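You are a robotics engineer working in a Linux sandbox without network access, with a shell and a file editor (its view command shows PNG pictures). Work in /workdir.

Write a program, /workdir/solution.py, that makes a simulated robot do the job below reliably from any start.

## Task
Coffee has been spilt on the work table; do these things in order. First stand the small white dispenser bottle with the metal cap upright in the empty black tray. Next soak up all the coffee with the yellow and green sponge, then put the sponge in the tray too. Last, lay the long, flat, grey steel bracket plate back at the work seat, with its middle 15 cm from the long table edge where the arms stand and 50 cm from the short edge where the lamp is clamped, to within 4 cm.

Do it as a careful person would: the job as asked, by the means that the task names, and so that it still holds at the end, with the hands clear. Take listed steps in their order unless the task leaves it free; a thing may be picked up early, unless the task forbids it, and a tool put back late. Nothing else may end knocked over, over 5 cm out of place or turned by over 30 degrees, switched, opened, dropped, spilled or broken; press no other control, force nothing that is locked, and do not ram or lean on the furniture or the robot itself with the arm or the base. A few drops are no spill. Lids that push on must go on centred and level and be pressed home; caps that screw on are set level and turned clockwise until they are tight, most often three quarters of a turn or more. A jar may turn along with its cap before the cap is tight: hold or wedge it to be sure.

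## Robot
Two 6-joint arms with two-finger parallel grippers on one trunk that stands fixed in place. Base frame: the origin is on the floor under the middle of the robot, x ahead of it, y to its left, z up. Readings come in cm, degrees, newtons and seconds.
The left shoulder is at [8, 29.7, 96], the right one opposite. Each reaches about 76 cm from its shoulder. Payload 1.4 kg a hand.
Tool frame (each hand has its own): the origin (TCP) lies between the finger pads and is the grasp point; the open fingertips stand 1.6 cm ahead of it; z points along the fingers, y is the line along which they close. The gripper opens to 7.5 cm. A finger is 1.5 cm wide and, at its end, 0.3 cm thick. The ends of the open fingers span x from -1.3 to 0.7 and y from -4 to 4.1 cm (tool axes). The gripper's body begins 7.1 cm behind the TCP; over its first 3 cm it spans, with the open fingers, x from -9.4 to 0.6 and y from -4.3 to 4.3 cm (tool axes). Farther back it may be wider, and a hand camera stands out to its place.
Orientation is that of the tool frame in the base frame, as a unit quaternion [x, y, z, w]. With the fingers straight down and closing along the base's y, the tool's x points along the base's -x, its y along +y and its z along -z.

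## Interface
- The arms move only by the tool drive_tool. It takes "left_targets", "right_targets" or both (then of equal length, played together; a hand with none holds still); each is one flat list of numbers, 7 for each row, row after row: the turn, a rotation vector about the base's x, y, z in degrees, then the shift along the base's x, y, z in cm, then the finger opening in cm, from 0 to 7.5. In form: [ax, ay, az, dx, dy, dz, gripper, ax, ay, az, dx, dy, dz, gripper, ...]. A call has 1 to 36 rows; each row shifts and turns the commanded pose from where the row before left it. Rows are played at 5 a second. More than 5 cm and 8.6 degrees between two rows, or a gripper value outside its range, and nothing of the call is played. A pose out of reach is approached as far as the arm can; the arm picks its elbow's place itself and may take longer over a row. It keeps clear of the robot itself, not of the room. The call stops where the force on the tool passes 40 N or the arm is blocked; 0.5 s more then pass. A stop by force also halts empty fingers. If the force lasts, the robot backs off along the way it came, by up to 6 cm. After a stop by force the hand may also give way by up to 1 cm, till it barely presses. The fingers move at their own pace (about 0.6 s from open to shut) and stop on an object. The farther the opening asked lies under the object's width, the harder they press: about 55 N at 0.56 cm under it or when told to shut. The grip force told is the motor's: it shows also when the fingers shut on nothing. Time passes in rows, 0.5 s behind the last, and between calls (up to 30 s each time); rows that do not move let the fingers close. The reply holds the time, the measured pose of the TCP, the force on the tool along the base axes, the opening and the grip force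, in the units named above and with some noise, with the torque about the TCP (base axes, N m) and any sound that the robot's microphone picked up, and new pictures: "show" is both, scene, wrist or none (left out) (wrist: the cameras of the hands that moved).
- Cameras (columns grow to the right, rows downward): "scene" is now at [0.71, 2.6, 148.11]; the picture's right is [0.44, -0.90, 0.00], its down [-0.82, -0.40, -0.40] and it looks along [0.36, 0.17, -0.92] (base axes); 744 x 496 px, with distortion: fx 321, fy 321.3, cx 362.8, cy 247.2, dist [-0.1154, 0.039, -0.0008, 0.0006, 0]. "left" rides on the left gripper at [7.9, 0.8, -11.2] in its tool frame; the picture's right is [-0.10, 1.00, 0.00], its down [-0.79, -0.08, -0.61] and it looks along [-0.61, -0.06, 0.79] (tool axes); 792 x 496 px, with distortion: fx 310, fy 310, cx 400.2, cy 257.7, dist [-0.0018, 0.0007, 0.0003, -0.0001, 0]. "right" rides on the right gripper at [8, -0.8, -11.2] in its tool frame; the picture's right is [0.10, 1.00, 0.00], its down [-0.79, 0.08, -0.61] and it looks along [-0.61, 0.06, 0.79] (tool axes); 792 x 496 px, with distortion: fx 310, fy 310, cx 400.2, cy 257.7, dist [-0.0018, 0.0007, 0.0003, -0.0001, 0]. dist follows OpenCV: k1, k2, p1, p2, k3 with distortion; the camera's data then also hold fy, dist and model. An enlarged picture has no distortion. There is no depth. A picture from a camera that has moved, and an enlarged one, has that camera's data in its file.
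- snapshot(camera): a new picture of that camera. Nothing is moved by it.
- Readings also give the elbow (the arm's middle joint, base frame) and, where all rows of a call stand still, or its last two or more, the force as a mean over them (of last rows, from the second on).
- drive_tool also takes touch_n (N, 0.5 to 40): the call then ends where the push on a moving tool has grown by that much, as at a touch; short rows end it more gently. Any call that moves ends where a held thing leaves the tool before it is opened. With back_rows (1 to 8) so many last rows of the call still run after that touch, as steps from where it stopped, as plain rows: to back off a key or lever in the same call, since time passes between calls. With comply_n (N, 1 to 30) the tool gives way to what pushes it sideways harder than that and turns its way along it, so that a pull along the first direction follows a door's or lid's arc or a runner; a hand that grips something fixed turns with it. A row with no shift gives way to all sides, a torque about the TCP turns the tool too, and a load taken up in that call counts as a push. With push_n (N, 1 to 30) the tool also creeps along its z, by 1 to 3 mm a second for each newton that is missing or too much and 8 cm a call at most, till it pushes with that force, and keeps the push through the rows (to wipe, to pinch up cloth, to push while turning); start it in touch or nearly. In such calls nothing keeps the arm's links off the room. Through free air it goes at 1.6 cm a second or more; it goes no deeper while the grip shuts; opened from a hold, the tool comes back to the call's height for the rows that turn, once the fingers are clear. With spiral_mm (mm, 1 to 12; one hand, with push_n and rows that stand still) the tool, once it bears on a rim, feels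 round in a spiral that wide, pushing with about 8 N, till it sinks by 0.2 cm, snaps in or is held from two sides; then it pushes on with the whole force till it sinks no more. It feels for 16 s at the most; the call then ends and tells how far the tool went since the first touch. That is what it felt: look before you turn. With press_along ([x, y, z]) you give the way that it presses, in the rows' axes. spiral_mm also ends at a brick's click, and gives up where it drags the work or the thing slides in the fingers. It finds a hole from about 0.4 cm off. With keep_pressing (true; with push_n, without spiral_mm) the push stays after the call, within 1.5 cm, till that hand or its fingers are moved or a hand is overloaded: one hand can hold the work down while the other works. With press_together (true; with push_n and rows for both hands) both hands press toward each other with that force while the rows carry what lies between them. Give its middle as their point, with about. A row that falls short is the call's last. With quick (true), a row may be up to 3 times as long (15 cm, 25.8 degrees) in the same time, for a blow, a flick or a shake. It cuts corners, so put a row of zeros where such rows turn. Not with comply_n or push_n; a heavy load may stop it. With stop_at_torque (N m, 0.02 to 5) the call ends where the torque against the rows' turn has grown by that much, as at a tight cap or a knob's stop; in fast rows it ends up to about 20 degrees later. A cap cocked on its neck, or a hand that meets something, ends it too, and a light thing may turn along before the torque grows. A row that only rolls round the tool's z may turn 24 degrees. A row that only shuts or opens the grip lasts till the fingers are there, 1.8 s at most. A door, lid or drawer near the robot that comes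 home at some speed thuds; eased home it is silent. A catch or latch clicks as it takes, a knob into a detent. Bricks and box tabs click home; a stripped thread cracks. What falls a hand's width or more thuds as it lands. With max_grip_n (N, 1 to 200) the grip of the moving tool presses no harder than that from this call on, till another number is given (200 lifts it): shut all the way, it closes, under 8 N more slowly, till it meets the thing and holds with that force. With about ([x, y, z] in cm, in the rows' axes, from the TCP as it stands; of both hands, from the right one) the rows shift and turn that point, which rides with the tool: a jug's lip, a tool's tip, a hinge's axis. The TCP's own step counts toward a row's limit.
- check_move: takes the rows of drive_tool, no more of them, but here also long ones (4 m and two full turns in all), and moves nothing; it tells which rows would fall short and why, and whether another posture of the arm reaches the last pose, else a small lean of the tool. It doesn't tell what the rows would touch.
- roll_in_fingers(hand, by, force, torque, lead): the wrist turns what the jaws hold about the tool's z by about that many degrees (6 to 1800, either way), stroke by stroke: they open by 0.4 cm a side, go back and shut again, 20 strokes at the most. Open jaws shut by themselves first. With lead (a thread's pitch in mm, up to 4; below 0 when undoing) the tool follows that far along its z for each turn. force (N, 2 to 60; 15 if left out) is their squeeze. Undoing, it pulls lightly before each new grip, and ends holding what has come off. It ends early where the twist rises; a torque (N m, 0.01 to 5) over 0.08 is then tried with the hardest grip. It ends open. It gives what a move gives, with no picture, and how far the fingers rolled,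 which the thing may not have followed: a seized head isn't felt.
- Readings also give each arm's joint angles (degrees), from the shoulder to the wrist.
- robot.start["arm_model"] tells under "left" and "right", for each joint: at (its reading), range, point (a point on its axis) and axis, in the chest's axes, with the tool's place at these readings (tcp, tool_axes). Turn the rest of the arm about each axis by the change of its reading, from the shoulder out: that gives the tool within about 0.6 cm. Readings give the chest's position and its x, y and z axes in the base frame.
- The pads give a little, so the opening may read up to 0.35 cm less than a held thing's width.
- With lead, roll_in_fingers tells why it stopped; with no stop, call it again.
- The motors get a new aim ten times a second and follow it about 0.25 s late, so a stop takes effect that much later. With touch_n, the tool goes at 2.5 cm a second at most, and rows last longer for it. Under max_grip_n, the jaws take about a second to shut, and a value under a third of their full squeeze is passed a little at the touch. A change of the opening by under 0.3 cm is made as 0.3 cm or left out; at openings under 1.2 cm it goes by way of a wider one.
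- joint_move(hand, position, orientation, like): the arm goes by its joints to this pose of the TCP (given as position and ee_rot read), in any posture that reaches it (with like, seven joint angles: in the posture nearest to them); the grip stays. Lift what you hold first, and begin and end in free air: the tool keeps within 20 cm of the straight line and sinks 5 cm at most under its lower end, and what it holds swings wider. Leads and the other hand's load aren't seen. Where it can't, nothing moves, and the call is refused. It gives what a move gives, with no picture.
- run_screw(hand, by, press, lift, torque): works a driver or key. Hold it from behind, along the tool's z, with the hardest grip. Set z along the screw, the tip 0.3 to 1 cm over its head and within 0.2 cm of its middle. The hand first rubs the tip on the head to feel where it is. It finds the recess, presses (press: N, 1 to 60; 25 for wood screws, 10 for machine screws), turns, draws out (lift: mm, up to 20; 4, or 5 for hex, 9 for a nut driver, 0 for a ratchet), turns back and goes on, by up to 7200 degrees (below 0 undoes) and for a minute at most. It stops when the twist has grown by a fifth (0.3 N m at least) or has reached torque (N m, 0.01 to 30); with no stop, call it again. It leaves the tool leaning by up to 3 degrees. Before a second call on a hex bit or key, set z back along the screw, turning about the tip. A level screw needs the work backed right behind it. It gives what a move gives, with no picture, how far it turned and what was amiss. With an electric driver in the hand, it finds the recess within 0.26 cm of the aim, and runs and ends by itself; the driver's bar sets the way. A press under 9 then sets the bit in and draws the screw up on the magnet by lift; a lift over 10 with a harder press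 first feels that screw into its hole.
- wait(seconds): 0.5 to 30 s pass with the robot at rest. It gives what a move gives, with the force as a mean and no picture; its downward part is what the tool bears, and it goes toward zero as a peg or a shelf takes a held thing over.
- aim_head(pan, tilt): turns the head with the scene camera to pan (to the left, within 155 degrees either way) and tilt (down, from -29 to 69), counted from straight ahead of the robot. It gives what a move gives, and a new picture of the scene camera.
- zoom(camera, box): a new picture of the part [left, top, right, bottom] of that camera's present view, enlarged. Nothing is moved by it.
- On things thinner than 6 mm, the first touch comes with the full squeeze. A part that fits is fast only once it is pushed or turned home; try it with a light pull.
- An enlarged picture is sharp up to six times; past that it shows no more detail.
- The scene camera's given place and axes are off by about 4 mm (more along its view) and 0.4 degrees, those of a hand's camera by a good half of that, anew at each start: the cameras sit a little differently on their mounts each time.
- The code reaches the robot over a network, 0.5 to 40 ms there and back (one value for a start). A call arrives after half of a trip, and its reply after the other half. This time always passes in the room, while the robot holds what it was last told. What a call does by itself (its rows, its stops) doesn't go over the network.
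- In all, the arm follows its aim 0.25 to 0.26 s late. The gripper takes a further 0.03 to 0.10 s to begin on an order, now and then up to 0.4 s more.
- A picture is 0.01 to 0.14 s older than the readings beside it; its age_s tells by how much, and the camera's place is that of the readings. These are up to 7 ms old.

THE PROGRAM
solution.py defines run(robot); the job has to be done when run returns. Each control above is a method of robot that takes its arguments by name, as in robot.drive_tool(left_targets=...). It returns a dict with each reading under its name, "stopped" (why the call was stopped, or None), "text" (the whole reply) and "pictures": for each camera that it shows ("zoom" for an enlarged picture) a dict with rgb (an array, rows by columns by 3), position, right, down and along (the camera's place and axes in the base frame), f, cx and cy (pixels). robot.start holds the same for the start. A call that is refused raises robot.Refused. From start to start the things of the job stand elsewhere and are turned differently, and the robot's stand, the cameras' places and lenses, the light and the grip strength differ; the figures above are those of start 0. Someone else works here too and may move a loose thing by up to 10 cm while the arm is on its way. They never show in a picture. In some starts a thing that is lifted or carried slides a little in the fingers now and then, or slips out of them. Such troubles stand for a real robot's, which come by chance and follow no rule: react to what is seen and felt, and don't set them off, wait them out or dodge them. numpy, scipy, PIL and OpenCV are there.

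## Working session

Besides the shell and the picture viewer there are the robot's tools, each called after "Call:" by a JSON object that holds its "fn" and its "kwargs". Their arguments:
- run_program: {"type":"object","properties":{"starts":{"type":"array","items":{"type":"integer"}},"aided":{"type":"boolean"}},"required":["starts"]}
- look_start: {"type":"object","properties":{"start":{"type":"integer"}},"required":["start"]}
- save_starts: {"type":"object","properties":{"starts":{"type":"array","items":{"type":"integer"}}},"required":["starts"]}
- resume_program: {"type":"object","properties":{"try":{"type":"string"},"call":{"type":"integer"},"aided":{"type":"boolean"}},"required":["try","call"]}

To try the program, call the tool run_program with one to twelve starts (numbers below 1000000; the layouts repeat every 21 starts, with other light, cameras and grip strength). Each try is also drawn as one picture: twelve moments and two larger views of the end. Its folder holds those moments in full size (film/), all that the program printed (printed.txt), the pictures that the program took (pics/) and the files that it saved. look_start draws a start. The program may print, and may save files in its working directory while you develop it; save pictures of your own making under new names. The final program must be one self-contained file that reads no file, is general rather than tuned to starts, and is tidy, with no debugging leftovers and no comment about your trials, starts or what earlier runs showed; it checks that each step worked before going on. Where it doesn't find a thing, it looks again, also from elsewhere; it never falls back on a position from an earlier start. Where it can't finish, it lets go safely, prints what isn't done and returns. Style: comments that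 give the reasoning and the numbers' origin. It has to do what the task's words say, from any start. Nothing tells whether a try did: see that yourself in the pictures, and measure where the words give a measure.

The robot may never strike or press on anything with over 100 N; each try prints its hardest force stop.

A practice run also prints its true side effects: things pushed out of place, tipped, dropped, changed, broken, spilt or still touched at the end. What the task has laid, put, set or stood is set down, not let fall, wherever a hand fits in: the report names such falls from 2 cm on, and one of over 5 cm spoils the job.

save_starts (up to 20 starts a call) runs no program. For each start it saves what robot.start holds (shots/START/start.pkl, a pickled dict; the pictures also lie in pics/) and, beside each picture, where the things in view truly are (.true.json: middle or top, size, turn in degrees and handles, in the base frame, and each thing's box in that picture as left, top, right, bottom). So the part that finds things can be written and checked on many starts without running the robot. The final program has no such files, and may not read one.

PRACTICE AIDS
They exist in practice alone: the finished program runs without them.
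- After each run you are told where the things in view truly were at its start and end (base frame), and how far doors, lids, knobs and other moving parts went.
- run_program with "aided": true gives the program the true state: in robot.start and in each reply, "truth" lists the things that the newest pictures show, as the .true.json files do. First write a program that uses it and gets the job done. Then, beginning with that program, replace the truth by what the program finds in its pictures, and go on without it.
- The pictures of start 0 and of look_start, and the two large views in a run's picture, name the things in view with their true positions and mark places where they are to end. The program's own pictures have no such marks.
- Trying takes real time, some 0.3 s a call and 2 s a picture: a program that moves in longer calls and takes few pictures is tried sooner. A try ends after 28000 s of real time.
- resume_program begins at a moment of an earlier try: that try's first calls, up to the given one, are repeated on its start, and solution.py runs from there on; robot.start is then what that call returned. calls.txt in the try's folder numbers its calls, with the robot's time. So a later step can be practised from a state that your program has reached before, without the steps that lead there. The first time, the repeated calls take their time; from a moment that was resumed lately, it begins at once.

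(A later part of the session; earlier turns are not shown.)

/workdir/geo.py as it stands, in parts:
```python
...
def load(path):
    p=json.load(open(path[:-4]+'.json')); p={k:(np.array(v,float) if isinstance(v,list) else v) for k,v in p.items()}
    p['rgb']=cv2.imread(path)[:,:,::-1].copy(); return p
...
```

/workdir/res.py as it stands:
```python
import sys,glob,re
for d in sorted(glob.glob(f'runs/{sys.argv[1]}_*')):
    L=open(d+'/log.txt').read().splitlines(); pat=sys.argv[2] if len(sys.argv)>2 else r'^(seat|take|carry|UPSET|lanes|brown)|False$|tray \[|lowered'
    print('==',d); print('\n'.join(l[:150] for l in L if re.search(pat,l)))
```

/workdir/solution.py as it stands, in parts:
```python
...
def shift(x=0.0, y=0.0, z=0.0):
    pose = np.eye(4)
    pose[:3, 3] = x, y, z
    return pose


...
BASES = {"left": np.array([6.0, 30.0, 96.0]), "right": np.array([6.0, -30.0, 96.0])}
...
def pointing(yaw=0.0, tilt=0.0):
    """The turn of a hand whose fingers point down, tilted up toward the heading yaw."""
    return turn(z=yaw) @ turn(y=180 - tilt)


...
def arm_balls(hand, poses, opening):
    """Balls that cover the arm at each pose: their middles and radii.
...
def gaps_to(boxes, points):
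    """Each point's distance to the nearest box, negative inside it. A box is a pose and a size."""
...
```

```bash
cd /workdir && cat > fit_self.py <<'E'
import pickle,re,numpy as np
import solution as S
np.set_printoptions(suppress=True,linewidth=200,precision=1)
O=pickle.load(open('runs/018_start3/probe.pkl','rb')); D=[]
for y,z,yaw,tilt,op,t in O:
    m=re.search(r'\(row (\d+): ([^;]*); short by ([\d.]+)',t)
    if m and ("body" not in m[2] or int(m[1])<3): continue
    x=35-0.5*(int(m[1])-2)+0.4 if m else 18.5
    D.append((S.shift(x,y,z)@S.pointing(yaw,tilt),op,bool(m),(x,y,z,yaw,tilt)))
if __name__=='__main__':
    R=[]
    for P,op,hit,info in D:
        mid,r=S.arm_balls('left',P[None],op); mid=mid[0]
        a=S.gaps_to([S.STAND],mid)-r; b=np.linalg.norm((mid-S.BASES['left'])[:16,:2],axis=-1)-r[:16]-S.FOOT_RADIUS
        R.append((hit,min(a.min(),b.min()),a.min(),a.argmin(),b.min(),b.argmin(),*info,op))
    R=np.array(R); H=R[R[:,0]==1]; print(len(R),len(H),np.percentile(H[:,1],[0,10,50,90,100]), np.percentile(R[R[:,0]==0][:,1],[0,10,50]))
    for k in np.unique(H[:,3]):
        h=H[(H[:,3]==k)&(H[:,2]<H[:,4])]
        if len(h): print('stand ball',k,len(h),np.percentile(h[:,2],[0,10,50,90,100]))
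    h=H[H[:,2]>=H[:,4]]; print('foot',len(h),np.percentile(h[:,4],[0,10,50,90,100]))
    print(H[np.argsort(-H[:,1])[:25],1:])
E
python3 fit_self.py
```

```text
260 246 [-4.5 -1.9  0.2  2.   3.3] [-2.4 -1.8  0. ]
stand ball 0.0 15 [0.9 1.1 1.5 2.2 2.2]
stand ball 1.0 8 [0.2 0.5 1.2 2.3 2.4]
stand ball 2.0 23 [-0.9 -0.6  0.2  0.8  1.3]
stand ball 3.0 8 [0.7 1.2 2.1 2.8 3. ]
stand ball 4.0 16 [0.9 0.9 1.2 1.9 2.1]
stand ball 5.0 12 [-0.5 -0.2  1.   2.2  2.2]
stand ball 6.0 39 [-0.9 -0.5 -0.1  1.1  2.7]
stand ball 7.0 16 [0.1 0.3 1.5 2.5 2.8]
stand ball 10.0 4 [2.5 2.5 2.8 3.2 3.3]
stand ball 11.0 3 [1.6 1.8 2.6 3.  3.1]
stand ball 14.0 76 [-3.7 -2.3 -1.   0.7  1.3]
foot 26 [-4.5 -3.2 -1.9 -0.   1.1]
[[   3.3    3.3   10.     7.9   10.    27.4   24.3   78.5 -135.3    0.     6.2]
 [   3.1    3.1   11.     9.8   11.    27.4   40.4   78.5  143.6    0.     7.5]
 [   3.     3.    10.    13.    10.    27.4   14.9   78.5 -145.2    0.     4. ]
 [   3.     3.     3.     9.    11.    24.9   38.7   76.5  120.6   20.     4. ]
 [   2.8    2.8    7.     8.     7.    26.4   24.    78.5 -127.1   10.     7.5]
 [   2.7    2.7    3.     8.     2.    25.4   37.8   81.   121.9    0.     7.5]
 [   2.7    2.7    7.     7.9    7.    25.4   22.3   81.  -123.1    0.     7.5]
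 [   2.7    2.7    6.     5.4   10.    23.9   31.1   78.5 -105.8   20.     4. ]
 [   2.6    2.6   11.     8.9    9.    24.9   38.2   76.5  112.    10.     4. ]
 [   2.6    2.6   10.     5.9   10.    24.9   30.    76.5 -112.2   10.     4. ]
 [   2.5    2.5    3.     6.4   11.    23.9   33.4   76.5  109.3   30.     4. ]
 [   2.5    2.5   10.    13.4    6.    26.9   15.3   77.2 -125.     0.     6.2]
 [   2.4    2.4    6.     5.1    8.    22.4   35.    81.   -45.6   20.     4. ]
 [   2.4    2.4    1.     7.8   11.    22.9   18.7   81.    76.4   20.     4. ]
 [   2.3    2.3    1.     5.1    9.    22.9   34.8   81.    83.4   30.     4. ]
 [   2.3    2.3    7.     6.2   10.    23.9   28.3   76.5 -102.2   20.     4. ]
 [   2.2    2.2    0.    13.1   11.    20.4    9.5   85.    46.    30.     4. ]
 [   2.2    2.2    5.     5.6    8.    22.9   26.2   81.  -104.1   10.     4. ]
 [   2.2    2.2    0.     5.2   11.    20.9   22.    85.    64.4   30.     4. ]
 [   2.2    2.2    5.    15.6    6.    23.4    7.4   81.  -142.9   10.     7.5]
 [   2.2    2.2    3.     6.2   11.    23.4   33.7   77.2  102.    30.     4. ]
 [   2.1    2.1    7.     7.5    8.    23.9   24.5   77.2  -97.2    0.     4. ]
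 [   2.1    2.1    0.     6.6    9.    21.4   38.8   85.   109.9    0.     4. ]
 [   2.1    2.1    4.     8.2   14.    20.4    4.1   85.   -37.9   40.     6.2]
 [   2.     2.     7.     8.7   13.    23.4   17.6   76.5  -99.9   30.     4. ]]
```

```bash
cd /workdir && python3 - <<'E'
from fit_self import *
from scipy import optimize
np.set_printoptions(precision=2)
M=np.array([S.arm_balls('left',P[None],op)[0][0][:16] for P,op,_,_ in D]); r=S.arm_balls('left',D[0][0][None],7.5)[1][:16]
hit=np.array([d[2] for d in D]); grp=np.array([0,1,2,3,0,1,2,3,4,4,5,5,6,6,7,8])
def gap(p):
    m=p[:9][grp]; out=np.stack([M[...,0]-p[9],abs(M[...,1])-p[12],M[...,2]-p[10]],-1)
    a=np.linalg.norm(np.maximum(out,0),axis=-1)+np.minimum(out.max(-1),0)-r-m
    b=np.linalg.norm((M-S.BASES['left'])[...,:2],axis=-1)-r-m-p[11]
    return np.minimum(a,b).min(1),a,b
def res(p):
    g=gap(p)[0]; return np.r_[np.where(hit,g,np.minimum(g,0)),0.05*(p-p0)]
p0=np.array([1]*9+[17,82.5,5,45.])
best=None
for k in range(12):
    s=optimize.least_squares(res,p0+np.random.default_rng(k).normal(0,1,13)*(k>0))
    if best is None or s.cost<best.cost: best=s
print(best.x,np.percentile(gap(best.x)[0][hit],[0,2,10,50,90,98,100]))
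g,a,b=gap(best.x); print('foot active',(b.min(1)<a.min(1))[hit].sum(), np.bincount(grp[a.argmin(1)][hit]))
# one common margin for the fingers and the body, one for the camera
def full(q): return np.r_[[q[0]]*4,q[1],q[1],0,q[2],0,q[3:6],45]
s=optimize.least_squares(lambda q:res(full(q)),[1,2,0,17,82.5,5]); print(s.x,np.percentile(gap(full(s.x))[0][hit],[0,2,10,50,90,98,100]))
E
```

```text
[-4.27 -3.24 -3.76 -3.34 -3.18 -2.67 -2.32 -5.31 -4.41 20.51 88.47  9.6  44.81] [-2.25 -1.01 -0.49 -0.01  0.63  1.07  1.68]
foot active 20 [ 2 36 51 16 33 38  0 70]
[-0.83  0.1  -2.59 17.7  86.13  6.89] [-2.94 -1.37 -0.6  -0.03  0.84  1.21  1.68]
```

```bash
cd /workdir && ls && cat build.sh && cat sm.sh && cat ed.py && wc -l src/* && cat src/p1_head.py
```

```text
base.py
build.sh
d.py
dev.py
disp1.txt
e1.py
e2.py
e3.py
e4.py
ed.py
fit_self.py
geo.py
log.txt
meas.py
mont.py
ovl.py
pics
res.py
runs
shots
sights.py
sm.sh
solution.py
src
start0
t_disp.py
t_drop.py
t_green.py
t_plan.py
t_sight.py
t_tip.py
tv.py
tv2.py
v
x1.py
x2.py
x5.py
#!/bin/sh
cd /workdir; cat src/p1_head.py src/p2_vision.py src/p3_arm.py src/p4_plan.py src/p5_task.py > solution.py
[ -n "$1" ] && cat "$@" >> solution.py
python3 -c "import ast;ast.parse(open('solution.py').read())"; wc -l solution.py
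#!/bin/sh
python3 res.py $1 "${2:-^(take|UPSET|lanes|brown|SHORT|dab)|False$}" | sed 's/^SHORT.*/SHORT/; s/  */ /g' | cut -c1-90 | uniq | awk '{printf "%s | ", $0} END{print ""}' | sed 's/== runs\//\n/g'
def sub(f,a,b):
    s=open(f).read(); assert s.count(a)==1,(f,a,s.count(a)); open(f,'w').write(s.replace(a,b))
def between(f,a,b,new):
    s=open(f).read(); i=s.index(a); j=s.index(b,i) if b else len(s); open(f,'w').write(s[:i]+new+s[j:])
H,V,A,P,T=('src/%s.py'%n for n in ('p1_head','p2_vision','p3_arm','p4_plan','p5_task'))
  132 src/p1_head.py
  400 src/p2_vision.py
  239 src/p3_arm.py
  219 src/p4_plan.py
  394 src/p5_task.py
 1384 total
"""Clear up spilt coffee: bottle into the tray, wipe, sponge into the tray, bracket to the seat.

The scene camera finds the things on the table. The hands are truly several degrees off their
readings, so each hand measures a thing again with its own camera before it grips; that gives the
thing's pose in the frame of the readings, in which the grip is then exact.
Lengths are in cm and angles in degrees. A pose is a 4 x 4 matrix in the base frame.
"""
import copy
import functools
import itertools
import re

import cv2
import numpy as np
from scipy import ndimage, optimize, spatial
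from scipy.spatial.transform import Rotation

TABLE = 75.0                 # height of the table top
SEAT = (15.0, 50.0)          # the task's distances from the near edge and from the lamp's edge

# Sizes of the things (length, width, height). A thing's frame lies in the middle of its underside.
BOTTLE = (5.6, 5.6, 9.2)
SPONGE = (9.5, 6.5, 3.2)
BRACKET = (15.4, 3.9, 0.3)
TRAY = (24.0, 17.0, 2.2)
TRAY_WALL, TRAY_FLOOR = 0.8, 0.4
LAMP_FOOT = (10.0, 12.0, 3.6)        # with the switch on it; the pole stands in its middle
POLE_RADIUS = 1.1
OPEN, FINGERTIP = 7.5, 1.6           # the widest opening, and how far the tips stand ahead of the TCP
SIZES = {"bottle": BOTTLE, "sponge": SPONGE, "bracket": BRACKET, "tray": TRAY, "lamp": LAMP_FOOT}
LOG = print

# The eleven black holes in the bracket's top, measured in enlarged pictures.
HOLES = np.array([
    [-5.213, -0.324], [-3.301, -0.344], [-1.418, -0.361], [0.444, -0.378], [2.275, -0.395],
    [4.081, -0.411], [5.864, -0.430], [-1.993, 0.803], [-0.037, 0.804], [1.895, 0.808],
    [3.794, 0.809]])
HOLES = np.c_[HOLES, np.full(len(HOLES), BRACKET[2])]


class Upset(Exception):
    """Something did not go as planned; the step is begun again."""


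class Loosened(Upset):
    """The robot has stopped because it felt the held thing leave."""


class Failed(Exception):
    """A step cannot be done."""


# ------------------------------------------------------------------------------------ geometry

def shift(x=0.0, y=0.0, z=0.0):
    pose = np.eye(4)
    pose[:3, 3] = x, y, z
    return pose


def turn(x=0.0, y=0.0, z=0.0):
    """The turn by this rotation vector."""
    pose = np.eye(4)
    pose[:3, :3] = Rotation.from_rotvec([x, y, z], degrees=True).as_matrix()
    return pose


def standing(x, y, yaw, z=TABLE):
    return shift(x, y, z) @ turn(z=yaw)


def inverse(pose):
    return np.linalg.inv(pose)


def apply(pose, points):
    return np.asarray(points, float) @ pose[:3, :3].T + pose[:3, 3]


def yaw_of(pose):
    return np.degrees(np.arctan2(pose[1, 0], pose[0, 0]))


def difference(a, b):
    """The step from pose a to pose b as a row gives it: rotation vector, then shift."""
    spin = Rotation.from_matrix(b[:3, :3] @ a[:3, :3].T).as_rotvec(degrees=True)
    return np.r_[spin, b[:3, 3] - a[:3, 3]]


def stepped(pose, step):
    """The pose turned about its own origin and shifted; the reverse of difference()."""
    result = turn(*step[:3]) @ pose
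    result[:3, 3] = pose[:3, 3] + step[3:]
    return result


def apart(a, b):
    """The distance of two poses, seen from above."""
    return np.hypot(*(a[:2, 3] - b[:2, 3]))


def grid(*axes):
    return np.array(list(itertools.product(*axes)), float)


def skin(size):
    """Points all over a box of this size, about 2 cm apart."""
    return grid(*(np.linspace(0, side, int(side / 2) + 2) for side in size)) - [size[0] / 2, size[1] / 2, 0]


def block(length, width, bottom, top, corner, edge=0.0):
    """Points whose convex hull is a block with rounded corners and rounded top and bottom edges."""
    angles = np.radians(np.arange(0, 360, 15) + 7.5)
    around = np.c_[np.cos(angles), np.sin(angles)]
    core = np.sign(around) * [length / 2 - corner, width / 2 - corner]
    rings = []
    for slope in np.radians([0, 45, 90] if edge else [0]):
        ring = core + around * (corner - edge * (1 - np.cos(slope)))
        for z in (bottom + edge * (1 - np.sin(slope)), top - edge * (1 - np.sin(slope))):
            rings.append(np.c_[ring, np.full(len(ring), z)])
    return np.vstack(rings)


def cylinder(radius, bottom, top):
    return block(2 * radius, 2 * radius, bottom, top, radius)


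# Shapes as the cameras see them: convex parts, each of which hides the outlines of the later ones.
BOTTLE_SHAPE = [cylinder(2.55, 8.95, 9.2), cylinder(1.8, 7.4, 8.95), block(5.6, 5.6, 0.0, 7.4, 0.7, 0.6)]
SPONGE_SHAPE = [block(9.5, 6.5, 2.6, 3.2, 0.9, 0.2)]          # the green layer alone
TRAY_SHAPE = [block(24.0, 17.0, 0.0, 2.2, 1.0)]
LAMP_SHAPE = [cylinder(POLE_RADIUS, 3.0, 45.0), block(10.0, 12.0, 0.0, 3.0, 0.6, 0.5)]
```

```bash
cd /workdir && cat src/p3_arm.py
```

```text
# ---------------------------------------------------------------------------------------- arms

# The arms' build, from the robot's arm model. Each turns about an upright axis through its base.
BASES = {"left": np.array([6.0, 30.0, 96.0]), "right": np.array([6.0, -30.0, 96.0])}
UPPER_ARM, FOREARM, FOREARM_BEND, WRIST_LINK = 26.4, 25.22, 13.75, 7.4
WRIST = np.array([-4.4, 0.0, -16.63])          # where the last two axes meet, in the tool frame
# Ranges of shoulder, elbow and the wrist's pitch, yaw and roll.
JOINT_RANGES = np.array([[-88, 118], [2, 175], [-88, 88], [-88, 88], [-118, 118]])
# The robot's own plate, 7 over the table, and the arms' feet on it, with the room it keeps from itself.
STAND, FOOT_RADIUS = (standing(-3, 0, 0, 72), (40, 90, 10.5)), 6.5


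def pointing(yaw=0.0, tilt=0.0):
    """The turn of a hand whose fingers point down, tilted up toward the heading yaw."""
    return turn(z=yaw) @ turn(y=180 - tilt)


def outstretched(hand, heading, reach, tilt=0.0, z=95.0):
    """A pose well above the table, straight out from the arm's base."""
    return standing(*BASES[hand][:2], heading, z) @ shift(reach) @ pointing(0, tilt)


# Where the hands wait, out of the scene camera's way.
PARKED = {"right": outstretched("right", -50, 21), "left": outstretched("left", 47, 42, 10)}


def posture(hand, poses):
    """For each pose: the slack in cm, and the elbow's and wrist's places.

    The slack is what is left of the arm's reach, or to a joint's limit at 3 degrees for 1 cm.
    """
    ahead, up = poses[:, :3, 2], np.array([0.0, 0.0, 1.0])
    wrist = poses[:, :3, 3] + poses[:, :3, :3] @ WRIST
    out = (wrist - BASES[hand]) * [1, 1, 0]
    out /= np.linalg.norm(out, axis=1, keepdims=True)
    side = np.cross(up, out)

    def leaning(angle):
        return np.sin(angle)[:, None] * out + np.cos(angle)[:, None] * up

    pitch = np.arctan2((ahead * out).sum(1), ahead[:, 2])
    shoulder, knuckle = BASES[hand] + 2 * out, wrist - WRIST_LINK * leaning(pitch)
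    far, high = ((knuckle - shoulder) * out).sum(1), (knuckle - shoulder)[:, 2]
    bend = np.arccos(np.clip((far ** 2 + high ** 2 - UPPER_ARM ** 2 - FOREARM ** 2)
                             / (2 * UPPER_ARM * FOREARM), -1, 1))
    lean = np.arctan2(far, high) - np.arctan2(FOREARM * np.sin(bend), UPPER_ARM + FOREARM * np.cos(bend))
    unrolled, rolled = np.cross(side, leaning(pitch)), poses[:, :3, 0]
    roll = np.arctan2((np.cross(unrolled, rolled) * ahead).sum(1), (unrolled * rolled).sum(1))
    angles = np.degrees(np.c_[lean, bend, pitch - lean - bend, np.arcsin((ahead * side).sum(1)), roll])
    angles = (angles + [0, FOREARM_BEND, -FOREARM_BEND, 0, 0] + 180) % 360 - 180
    slack = np.minimum(np.minimum(angles - JOINT_RANGES[:, 0], JOINT_RANGES[:, 1] - angles).min(1) / 3,
                       UPPER_ARM + FOREARM - np.hypot(far, high))
    return slack, shoulder + UPPER_ARM * leaning(lean), knuckle


def arm_balls(hand, poses, opening):
    """Balls that cover the arm at each pose: their middles and radii.

    The first 16 are the hand, and of those the first 8 are the fingers.
    """
    finger = np.array([[-0.3, 0.0, 0.7, 0.9], [-0.8, 0.2, -1.5, 1.4], [-0.8, 0.7, -4.8, 1.9],
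                       [-3.8, 0.3, -5.2, 2.0]]) + [0, opening / 2, 0, 0]
    balls = np.vstack([finger, finger * [1, -1, 1, 1],
                       grid([-2, -7], [-2.2, 2.2], [-9], [3]),                    # gripper's body
                       [[-4.4, 0, -13, 4], [-4.4, 0, -17.5, 4.5]],               # wrist
                       [[8.2, 0, -11.4, 3.2], [3.5, 0, -12.5, 2.5]]])           # camera and its boom
    middles = balls[:, :3] @ poses[:, :3, :3].transpose(0, 2, 1) + poses[:, None, :3, 3]
    _, elbow, knuckle = posture(hand, poses)
    links = [np.linspace(BASES[hand], elbow, 4, False, axis=1), np.linspace(elbow, knuckle, 6, axis=1)]
    return np.concatenate([middles, *links], 1), np.r_[balls[:, 3], np.full(10, 5.0)]


def behind_arm(pic, hand, pose):
    """The pixels that the arm hides at this pose, with 1 cm to spare."""
    middles, radii = arm_balls(hand, pose[None], OPEN)
    around = np.radians(np.arange(0, 360, 30))
    ring = np.outer(np.cos(around), pic["right"]) + np.outer(np.sin(around), pic["down"])
    return covered(pic, [middle + (radius + 1) * ring for middle, radius in zip(middles[0], radii)])


def gaps_to(boxes, points):
    """Each point's distance to the nearest box, negative inside it. A box is a pose and a size."""
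    gaps = np.full(points.shape[:-1], np.inf)
    for pose, size in boxes:
        out = abs(apply(inverse(pose @ shift(z=size[2] / 2)), points)) - np.divide(size, 2)
        gaps = np.minimum(gaps, np.linalg.norm(np.maximum(out, 0), axis=-1) + np.minimum(out.max(-1), 0))
    return gaps


def room(hand, poses, opening, boxes, load=None):
    """The room in cm that the arm has at each pose, to the boxes, the robot and its own limits.

    The load is points in the tool frame. It and the fingers may touch the table.
    """
    poses = np.asarray(poses)
    middles, radii = arm_balls(hand, poses, opening)
    limits = [posture(hand, poses)[0], (gaps_to([STAND, *boxes], middles) - radii).min(1),
              (middles[:, 8:, 2] - radii[8:]).min(1) - TABLE,
              (np.linalg.norm((middles - BASES[hand])[:, :16, :2], axis=-1) - radii[:16]).min(1) - FOOT_RADIUS]
    if load is not None:
        points = load @ poses[:, :3, :3].transpose(0, 2, 1) + poses[:, None, :3, 3]
        limits.append(gaps_to([STAND, *boxes], points).min(1))
    return np.min(limits, axis=0)


def length(a, b):
    """How far pose b is from pose a; 2.5 degrees count as 1 cm."""
    step = difference(a, b)
    return max(np.linalg.norm(step[:3]) / 2.5, np.linalg.norm(step[3:]))


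def line(a, b, count):
    """So many poses on the straight way from a to b."""
    steps = np.outer(np.linspace(0, 1, count), difference(a, b))
    poses = np.tile(a, (count, 1, 1))
    poses[:, :3, :3] = Rotation.from_rotvec(steps[:, :3], degrees=True).as_matrix() @ a[:3, :3]
    poses[:, :3, 3] += steps[:, 3:]
    return poses


def route(start, goal, vias, room_at):
    """A short way from start to goal over two of the vias at most, or None."""
    # Keep 3 cm of room, or less where the way begins or ends in a tighter place.
    at_start, at_goal = room_at([start, goal])

    def free(a, b, wanted):
        poses = line(a, b, int(length(a, b) / 1.5) + 2)
        need = np.min([np.full(len(poses), wanted),
                       *(has - 0.3 + 0.1 * np.linalg.norm(poses[:, :3, 3] - end[:3, 3], axis=1)
                         for has, end in ((at_start, start), (at_goal, goal)))], axis=0)
        return (room_at(poses) >= need).all()

    for wanted in (3.0, 1.5, 0.7):
        if free(start, goal, wanted):
            return [goal]
        usable = [via for via, has in zip(vias, room_at(vias)) if has >= wanted]
        outward = [(length(start, via), via) for via in usable if free(start, via, wanted)]
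        inward = [(length(via, goal), via) for via in usable if free(via, goal, wanted)]
        ways = sorted(((first + length(a, b) + last, a, b) for (first, a), (last, b)
                       in itertools.product(outward, inward)), key=lambda way: way[0])
        for _, a, b in ways[:300]:
            if free(a, b, wanted):
                return [a, b, goal]
    return None


class Arm:
    """One arm. pose is where it reads to be, goal where it should be."""

    def __init__(self, robot, hand):
        self.robot, self.hand, self.opening = robot, hand, OPEN
        self.read(robot.start)
        self.goal, self.first_pose = self.pose, self.pose
        self.offsets = []          # how far its camera has shown the fingertips beside their place

    def read(self, reply):
        self.pose = shift(*reply[self.hand + "_position"])
        self.pose[:3, :3] = Rotation.from_quat(reply[self.hand + "_ee_rot"]).as_matrix()
        self.width, self.squeeze = reply[self.hand + "_width"], reply[self.hand + "_gripper_force"]
        self.force = reply[self.hand + "_force"]

    def camera(self):
        """The data of the hand's camera where it now is."""
        pic, moved = dict(self.robot.start["pictures"][self.hand]), self.pose @ inverse(self.first_pose)
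        pic.update({axis: moved[:3, :3] @ pic[axis] for axis in ("right", "down", "along")})
        return {**pic, "position": apply(moved, pic["position"])}

    def play(self, steps, **options):
        """Plays the steps as rows; says whether all of them were within reach."""
        for first in range(0, len(steps), 36):
            rows = steps[first:first + 36]
            targets = [float(number) for step in rows for number in (*step, self.opening)]
            reply = self.robot.drive_tool(**{self.hand + "_targets": targets}, **options)
            self.read(reply)
            if reply["stopped"]:
                self.goal = self.pose          # a stop leaves the command where the tool is
                raise (Loosened if "left the tool" in reply["stopped"] else Upset)(reply["stopped"])
            short = re.search(r"out of reach.*?row (\d+)", reply["text"])
            self.goal = functools.reduce(stepped, rows[:int(short[1]) - 1] if short else rows, self.goal)
            if short:          # such a row ends the call while the arm is still moving
                self.read(self.robot.wait(seconds=0.5))
                return False
        return True

    def move(self, *path, pace=1.5, within=4.0):
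        """Goes straight from pose to pose, by pace cm a row at most. Sag and friction leave it up to 2.5 cm off."""
        width = self.width
        for end in path:
            for _ in range(4):
                count = int(length(self.goal, end) / pace) + 1
                try:
                    if self.play([difference(self.goal, end) / count] * count):
                        break
                except Loosened:          # a soft thing that gives way can pass for one that has left
                    if self.squeeze < 3 or self.width < width - 0.5:
                        raise
            if length(self.pose, end) > within:
                raise Upset("the %s hand did not get to its goal" % self.hand)

    def glide(self, *path):
        """Like move(), but holds the height: on the way the soft joints would let it sink by 1.5 cm."""
        for end in path:
            for pose in line(self.goal, end, int(length(self.goal, end) / 3.5) + 2)[1:]:
                self.goal = shift(z=0.7 * (self.pose[2, 3] - self.goal[2, 3])) @ self.goal
                self.move(pose, pace=1.2)

    def settle(self, within=0.2):
        """Pushes the command on until sag and friction let the tool arrive."""
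        goal = self.goal
        for _ in range(6):
            if length(self.pose, goal) < within:
                break
            self.goal = self.pose
            self.move(goal, pace=0.7)

    def lower(self):
        """Goes straight down by small steps until the hand, once under way, no longer follows.

        At first the joints' friction may hold it through 2 cm of command.
        """
        first = aim = self.goal
        top, still = self.pose[2, 3], 0
        while still < (1 if top - self.pose[2, 3] > 0.5 else 6) and first[2, 3] - aim[2, 3] < 10:
            height = self.pose[2, 3]
            self.goal = shift(z=aim[2, 3] - height) @ self.pose          # undoes any drift to the side
            aim = shift(z=-0.4) @ aim
            self.move(aim)
            still = still + 1 if height - self.pose[2, 3] < 0.12 else 0

    def fingers(self, opening, force=200):
        self.opening = opening
        for _ in range(2):
            try:
                self.play([np.zeros(6)] * 3, max_grip_n=force)
                return
            except Loosened:          # whether it is so shows in the opening and the squeeze
                pass
```

```bash
cd /workdir && cat src/p4_plan.py
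```

```text
# ------------------------------------------------------------------------------------ planning

LIFT = 4.2          # things are carried this high: 2 cm over the tray's rim, with little way to fall
HOVER = 9.0         # a grip begins and ends this far back along the fingers
BERTH = 1.2         # more room for the sliding sponge, since it would drag along what it brushes

# For each thing: the opening before the grip, the opening asked in the grip, and its force.
# The sponge is held by a fixed squeeze of 2.5 cm (about 9 N); shut on, it would pop out.
HOLD = {"bottle": (OPEN, 0.0, 35), "sponge": (OPEN, 4.0, 200), "bracket": (6.2, 0.0, 50)}


def grips(name):
    """The tool's poses in the thing's frame that grip it, each with a cost.

    Tilt is for reach; it ends where the hand's camera would meet the table.
    """
    if name == "bottle":          # by the body's flat sides, above its centre of mass
        for tilt, yaw, skew in itertools.product(range(0, 61, 5), (0, 90, 180, 270), (0, -10, 10)):
            yield shift(z=max(5, tilt / 10)) @ pointing(yaw + skew, tilt), abs(tilt - 15) / 30 + abs(skew) / 12
    else:          # across the width; the tips just over the table, or on it for the thin plate
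        for tilt, yaw in itertools.product((0, 10, 20, 30, 35, 40, 45), (0, 180)):
            tip = apply(pointing(0, tilt), [0.7, 0, FINGERTIP])          # the fingers' lowest corner
            place = shift(z=0.7 - tip[2]) if name == "sponge" else shift(-tip[0], 0, -tip[2])
            yield turn(z=yaw) @ place @ pointing(0, tilt), tilt / 25


def worth(gap):
    """The merit of so much room. The first centimetre counts most, as that is what the arms are off by."""
    return 2 * np.log(np.clip(gap, 0.01, 3.5))


class Table:
    """What is known of the table and the things on it, and the plans that follow from it."""

    def __init__(self):
        self.near = self.right = None          # x of the edge by the arms, y of the edge by the lamp
        self.things = {}                       # the last seen pose of each thing
        self.spill = None                      # the points of the table that the coffee covered
        self.misses = []                       # the tool's poses of grips that did not come off

    @property
    def seat(self):
        return standing(self.near + SEAT[0], self.right + SEAT[1], 0)

    def in_place(self, name):
        if name == "bracket":          # of the 4 cm allowed, 1.5 are left for the camera's error
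            return apart(self.things[name], self.seat) < 2.5
        points = apply(inverse(self.things["tray"]) @ self.things[name], skin(SIZES[name]))
        return (abs(points[:, :2]) < np.divide(TRAY[:2], 2) - TRAY_WALL / 2).all()

    def obstacles(self, but=None):
        boxes = [(pose, SIZES[name]) for name, pose in self.things.items() if name not in (but, "tray")]
        if "lamp" in self.things:
            boxes.append((self.things["lamp"], (2 * POLE_RADIUS, 2 * POLE_RADIUS, 60)))
        if "tray" in self.things:
            tray, (long, wide, high) = self.things["tray"], TRAY
            for side in (-0.5, 0.5):
                boxes += [(tray @ shift(x=side * (long - TRAY_WALL)), (TRAY_WALL, wide, high)),
                          (tray @ shift(y=side * (wide - TRAY_WALL)), (long, TRAY_WALL, high))]
        return boxes

    def room(self, hand, poses, name=None, grip=None, pad=0.0):
        """The arm's room at these poses with the thing in this grip, if other things were so much wider.

        An empty hand keeps 3 cm over the table, where small tools lie about.
        """
        if name:
            boxes = [(pose, np.add(size, [2 * pad, 2 * pad, 0])) for pose, size in self.obstacles(name)]
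            return room(hand, poses, SIZES[name][1], boxes, apply(inverse(grip), skin(SIZES[name])))
        return room(hand, poses, OPEN, [*self.obstacles(), (standing(60, 40, 0), (100, 200, 3.0))])

    def ease(self, hand, name, poses):
        """How well the open hand can come to these grips and leave them; minus infinity if it cannot."""
        ways = [poses, shift(z=LIFT) @ poses, poses @ shift(z=-HOVER / 2), poses @ shift(z=-HOVER)]
        slack = np.min([posture(hand, way)[0] for way in ways], axis=0)
        reached, has = slack > 0.4, np.zeros(len(poses))
        if reached.any():
            has[reached] = np.min([room(hand, way[reached], HOLD[name][0], self.obstacles(name))
                                   for way in ways], axis=0)
        return np.where(has > 0.4, worth(has) + np.minimum(slack, 8) / 8, -np.inf)

    def way(self, hand, start, goal, name=None, grip=None):
        """The poses of a free way, or None. A load rises only where there is no other way."""
        if name:
            choices = [[stepped(pose, [0, 0, yaw, x, y, z]) for pose in line(start, goal, 4)
                        for x, y, yaw in grid([-8, -4, 0, 5], [-6, 0, 6], [-40, 0, 40])] for z in (0, 4)]
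        else:
            choices = [[shift(*by) @ pose for pose in line(start, goal, 5)
                        for by in grid([-14, -7, 0, 7], [-7, 0, 7], [0, 7])]
                       + [outstretched(hand, heading, 21) for heading in range(-60, 61, 15)]]
        ways = (route(start, goal, vias, lambda poses: self.room(hand, poses, name, grip)) for vias in choices)
        return next(filter(None, ways), None)

    def places(self, name, poses, merits):
        """Of these places, those where the thing fits, with its room there added to their merit."""
        points = np.array([apply(pose, skin(SIZES[name])) for pose in poses])
        gaps = gaps_to([STAND, *self.obstacles(name)], points).min(1)
        return [(pose, merit + worth(gap)) for pose, merit, gap in zip(poses, merits, gaps) if gap > 0.7]

    def sponge_places(self):
        floor = self.things["tray"] @ shift(z=TRAY_FLOOR)
        spots = grid(np.arange(-6, 6.1, 1), [-2.5, 0, 2.5], range(0, 360, 15))
        return self.places("sponge", [floor @ standing(*spot, 0) for spot in spots], np.zeros(len(spots)))

    def bottle_places(self):
        """The places at the tray's ends, each the better the more easily the sponge can go beside it."""
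        places = []
        for x, y in grid([-6, 6], [-2.5, 0, 2.5]):
            spot = self.things["tray"] @ shift(x, y, TRAY_FLOOR)
            later = copy.copy(self)
            later.things = {**self.things, "bottle": spot}
            poses, merits = map(np.array, zip(*later.sponge_places()))
            outlook = max((merits + later.ease(hand, "sponge", poses @ grip)).max() - cost
                          for hand in BASES for grip, cost in list(grips("sponge"))[::2])
            poses = [spot @ turn(z=yaw) for yaw in range(0, 360, 15)]
            places += self.places("bottle", poses, [max(outlook, -40)] * len(poses))
        return places

    def bracket_places(self):
        spots = grid([-1.2, 0, 1.2], [-1.2, 0, 1.2], range(0, 360, 10))
        return self.places("bracket", [self.seat @ standing(*spot, 0) for spot in spots],
                           -np.hypot(spots[:, 0], spots[:, 1]))

    def stops(self, name, aim):
        """Free places on the bare strip along the near edge; the nearer to the aim, the better."""
        poses = [standing(self.near + x, self.right + y, yaw)
                 for x, y, yaw in grid([12, 18, 24], range(20, 69, 6), range(0, 360, 30))]
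        if name == "bottle":          # it is moved while the coffee is still there
            poses = [pose for pose in poses if np.linalg.norm(self.spill - pose[:3, 3], axis=1).min() > 7]
        return self.places(name, poses, [-20 - apart(pose, aim) / 10 for pose in poses])

    def destinations(self, name):
        """The places where the thing is to go. Far less wanted: stops on the way, to change the grip."""
        aim = self.seat if name == "bracket" else self.things["tray"]
        return getattr(self, name + "_places")() + self.stops(name, aim)

    def ranked(self, hand, name, start, grip, places):
        """The best few of the places that the hand reaches from start with this grip, with their merits."""
        if not places:
            return []
        poses, merits = map(np.array, zip(*places))
        merits = merits + self.ease(hand, name, poses @ grip)
        # The farther the thing has to be turned, the harder it is to find a way for it.
        merits -= Rotation.from_matrix((poses @ grip)[:, :3, :3] @ start[:3, :3].T).magnitude() / 2
        return [(merits[k], poses[k]) for k in np.argsort(-merits)[:4] if merits[k] > -np.inf]

    def takes(self, name):
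        """The hands and grips that can take the thing and bring it to its place, the best first."""
        thing, places, plans = self.things[name], self.destinations(name), []
        options, costs = map(np.array, zip(*grips(name)))
        for hand in BASES:
            merits = 1.5 * self.ease(hand, name, thing @ options) - costs
            for miss in self.misses:          # rather try another way than the same again
                merits -= [max(2 - length(miss, pose) / 4, 0) for pose in thing @ options]
            plans += [(merits[k] + more, hand, options[k], place)
                      for k in np.argsort(-merits)[:20] if merits[k] > -np.inf
                      for more, place in self.ranked(hand, name, thing @ options[k], options[k], places)[:1]]
        for _, hand, grip, place in sorted(plans, key=lambda plan: -plan[0])[:12]:
            if (self.way(hand, PARKED[hand], thing @ grip @ shift(z=-HOVER))
                    and self.way(hand, shift(z=LIFT) @ thing @ grip, shift(z=LIFT) @ place @ grip, name, grip)):
                yield hand, grip

    def lanes_at(self, hand, grip, yaw):
        """The tool's way that sweeps the sponge, so turned, over the spill; and the share that it covers."""
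        spots = self.spill
        frame = standing(*spots.mean(0)[:2], yaw)
        across, along, _ = apply(inverse(frame), spots).T
        # The sponge goes broadside on and 2.2 cm past the rim; lanes overlap by 4 cm at least.
        half = max(np.ptp(across) / 2 - SPONGE[0] / 2 + 2.2, 0)
        middles = across.min() + np.ptp(across) / 2 + np.linspace(-half, half, int(np.ceil(half / 2.75)) + 1)
        way, swept = [], np.zeros(len(spots), bool)
        for number, middle in enumerate(middles):
            ends = along[abs(across - middle) < SPONGE[0] / 2]
            for stop in np.linspace(ends.min() - 1, ends.max() + 1, 9)[::(-1) ** number] if len(ends) else ():
                # Where the tray or the bracket is near, the lane swerves round it.
                sides = middle + np.array(sorted(np.arange(-3, 3.1, 0.5), key=abs))
                poses = [frame @ shift(side, stop) @ grip for side in sides]
                free = self.room(hand, poses, "sponge", grip, BERTH) > 1
                if free.any():
                    way.append(poses[free.argmax()])
                    swept |= ((abs(across - sides[free.argmax()]) < SPONGE[0] / 2 - 1)
                              & (abs(along - stop) < SPONGE[1] / 2 - 1))
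        return way, swept.mean()

    def lanes(self, hand, grip):
        """The best of these ways, and its share: one that covers all, is short and leaves room."""
        best = (-np.inf, None, 0.0)
        for yaw in range(0, 360, 15):
            way, share = self.lanes_at(hand, grip, yaw)
            links = np.array([pose for a, b in zip(way, way[1:]) for pose in line(a, b, 4)])
            rooms = self.room(hand, links, "sponge", grip, BERTH) if len(links) else np.zeros(1)
            if rooms.min() > 0.3:
                slack = min(posture(hand, links)[0].min(), 20)
                merit = 100 * share + worth(rooms).mean() + slack / 10 - len(way) / 9
                best = max(best, (merit, way, share), key=lambda plan: plan[0])
        return best[1:]

    def wiping_takes(self):
        """The best few takes of the sponge, first those with which it gets at most of the coffee."""
        takes = itertools.islice(self.takes("sponge"), 5)
        return iter(sorted(takes, key=lambda take: -round(20 * self.lanes(*take)[1])))

    def dab(self, hand, grip, spots, pad, yaw):
        """A short stroke that ends with the sponge on the spots, coming head-on to whatever is near them."""
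        steps = np.arange(-4.5, 4.6, 0.5)
        ends = np.array([standing(*(spots.mean(0)[:2] + [x, y]), yaw + by)
                         for x, y, by in grid(steps, steps, range(-90, 91, 15))])
        # How far the spots lie inside the sponge's rim, whose corners are rounded by 1 cm.
        out = abs((spots - ends[:, None, :3, 3]) @ ends[:, :3, :2]) - np.divide(SPONGE[:2], 2) + 1
        inside = (1 - np.linalg.norm(np.maximum(out, 0), axis=-1) - np.minimum(out.max(-1), 0)).min(1)
        has = self.room(hand, ends @ grip, "sponge", grip, pad)
        merits = np.minimum(np.minimum(inside, has), 2.2) + 0.02 * (inside + np.minimum(has, 3))
        if has.max() < 0.3:
            return None
        end = ends[np.where(has < 0.3, -np.inf, merits).argmax()] @ grip
        strokes = [line(shift(5 * np.cos(way), 5 * np.sin(way)) @ end, end, 4) for way in np.radians(range(0, 360, 20))]
        return list(max(strokes, key=lambda poses: worth(self.room(hand, poses, "sponge", grip, pad)).sum()))
```

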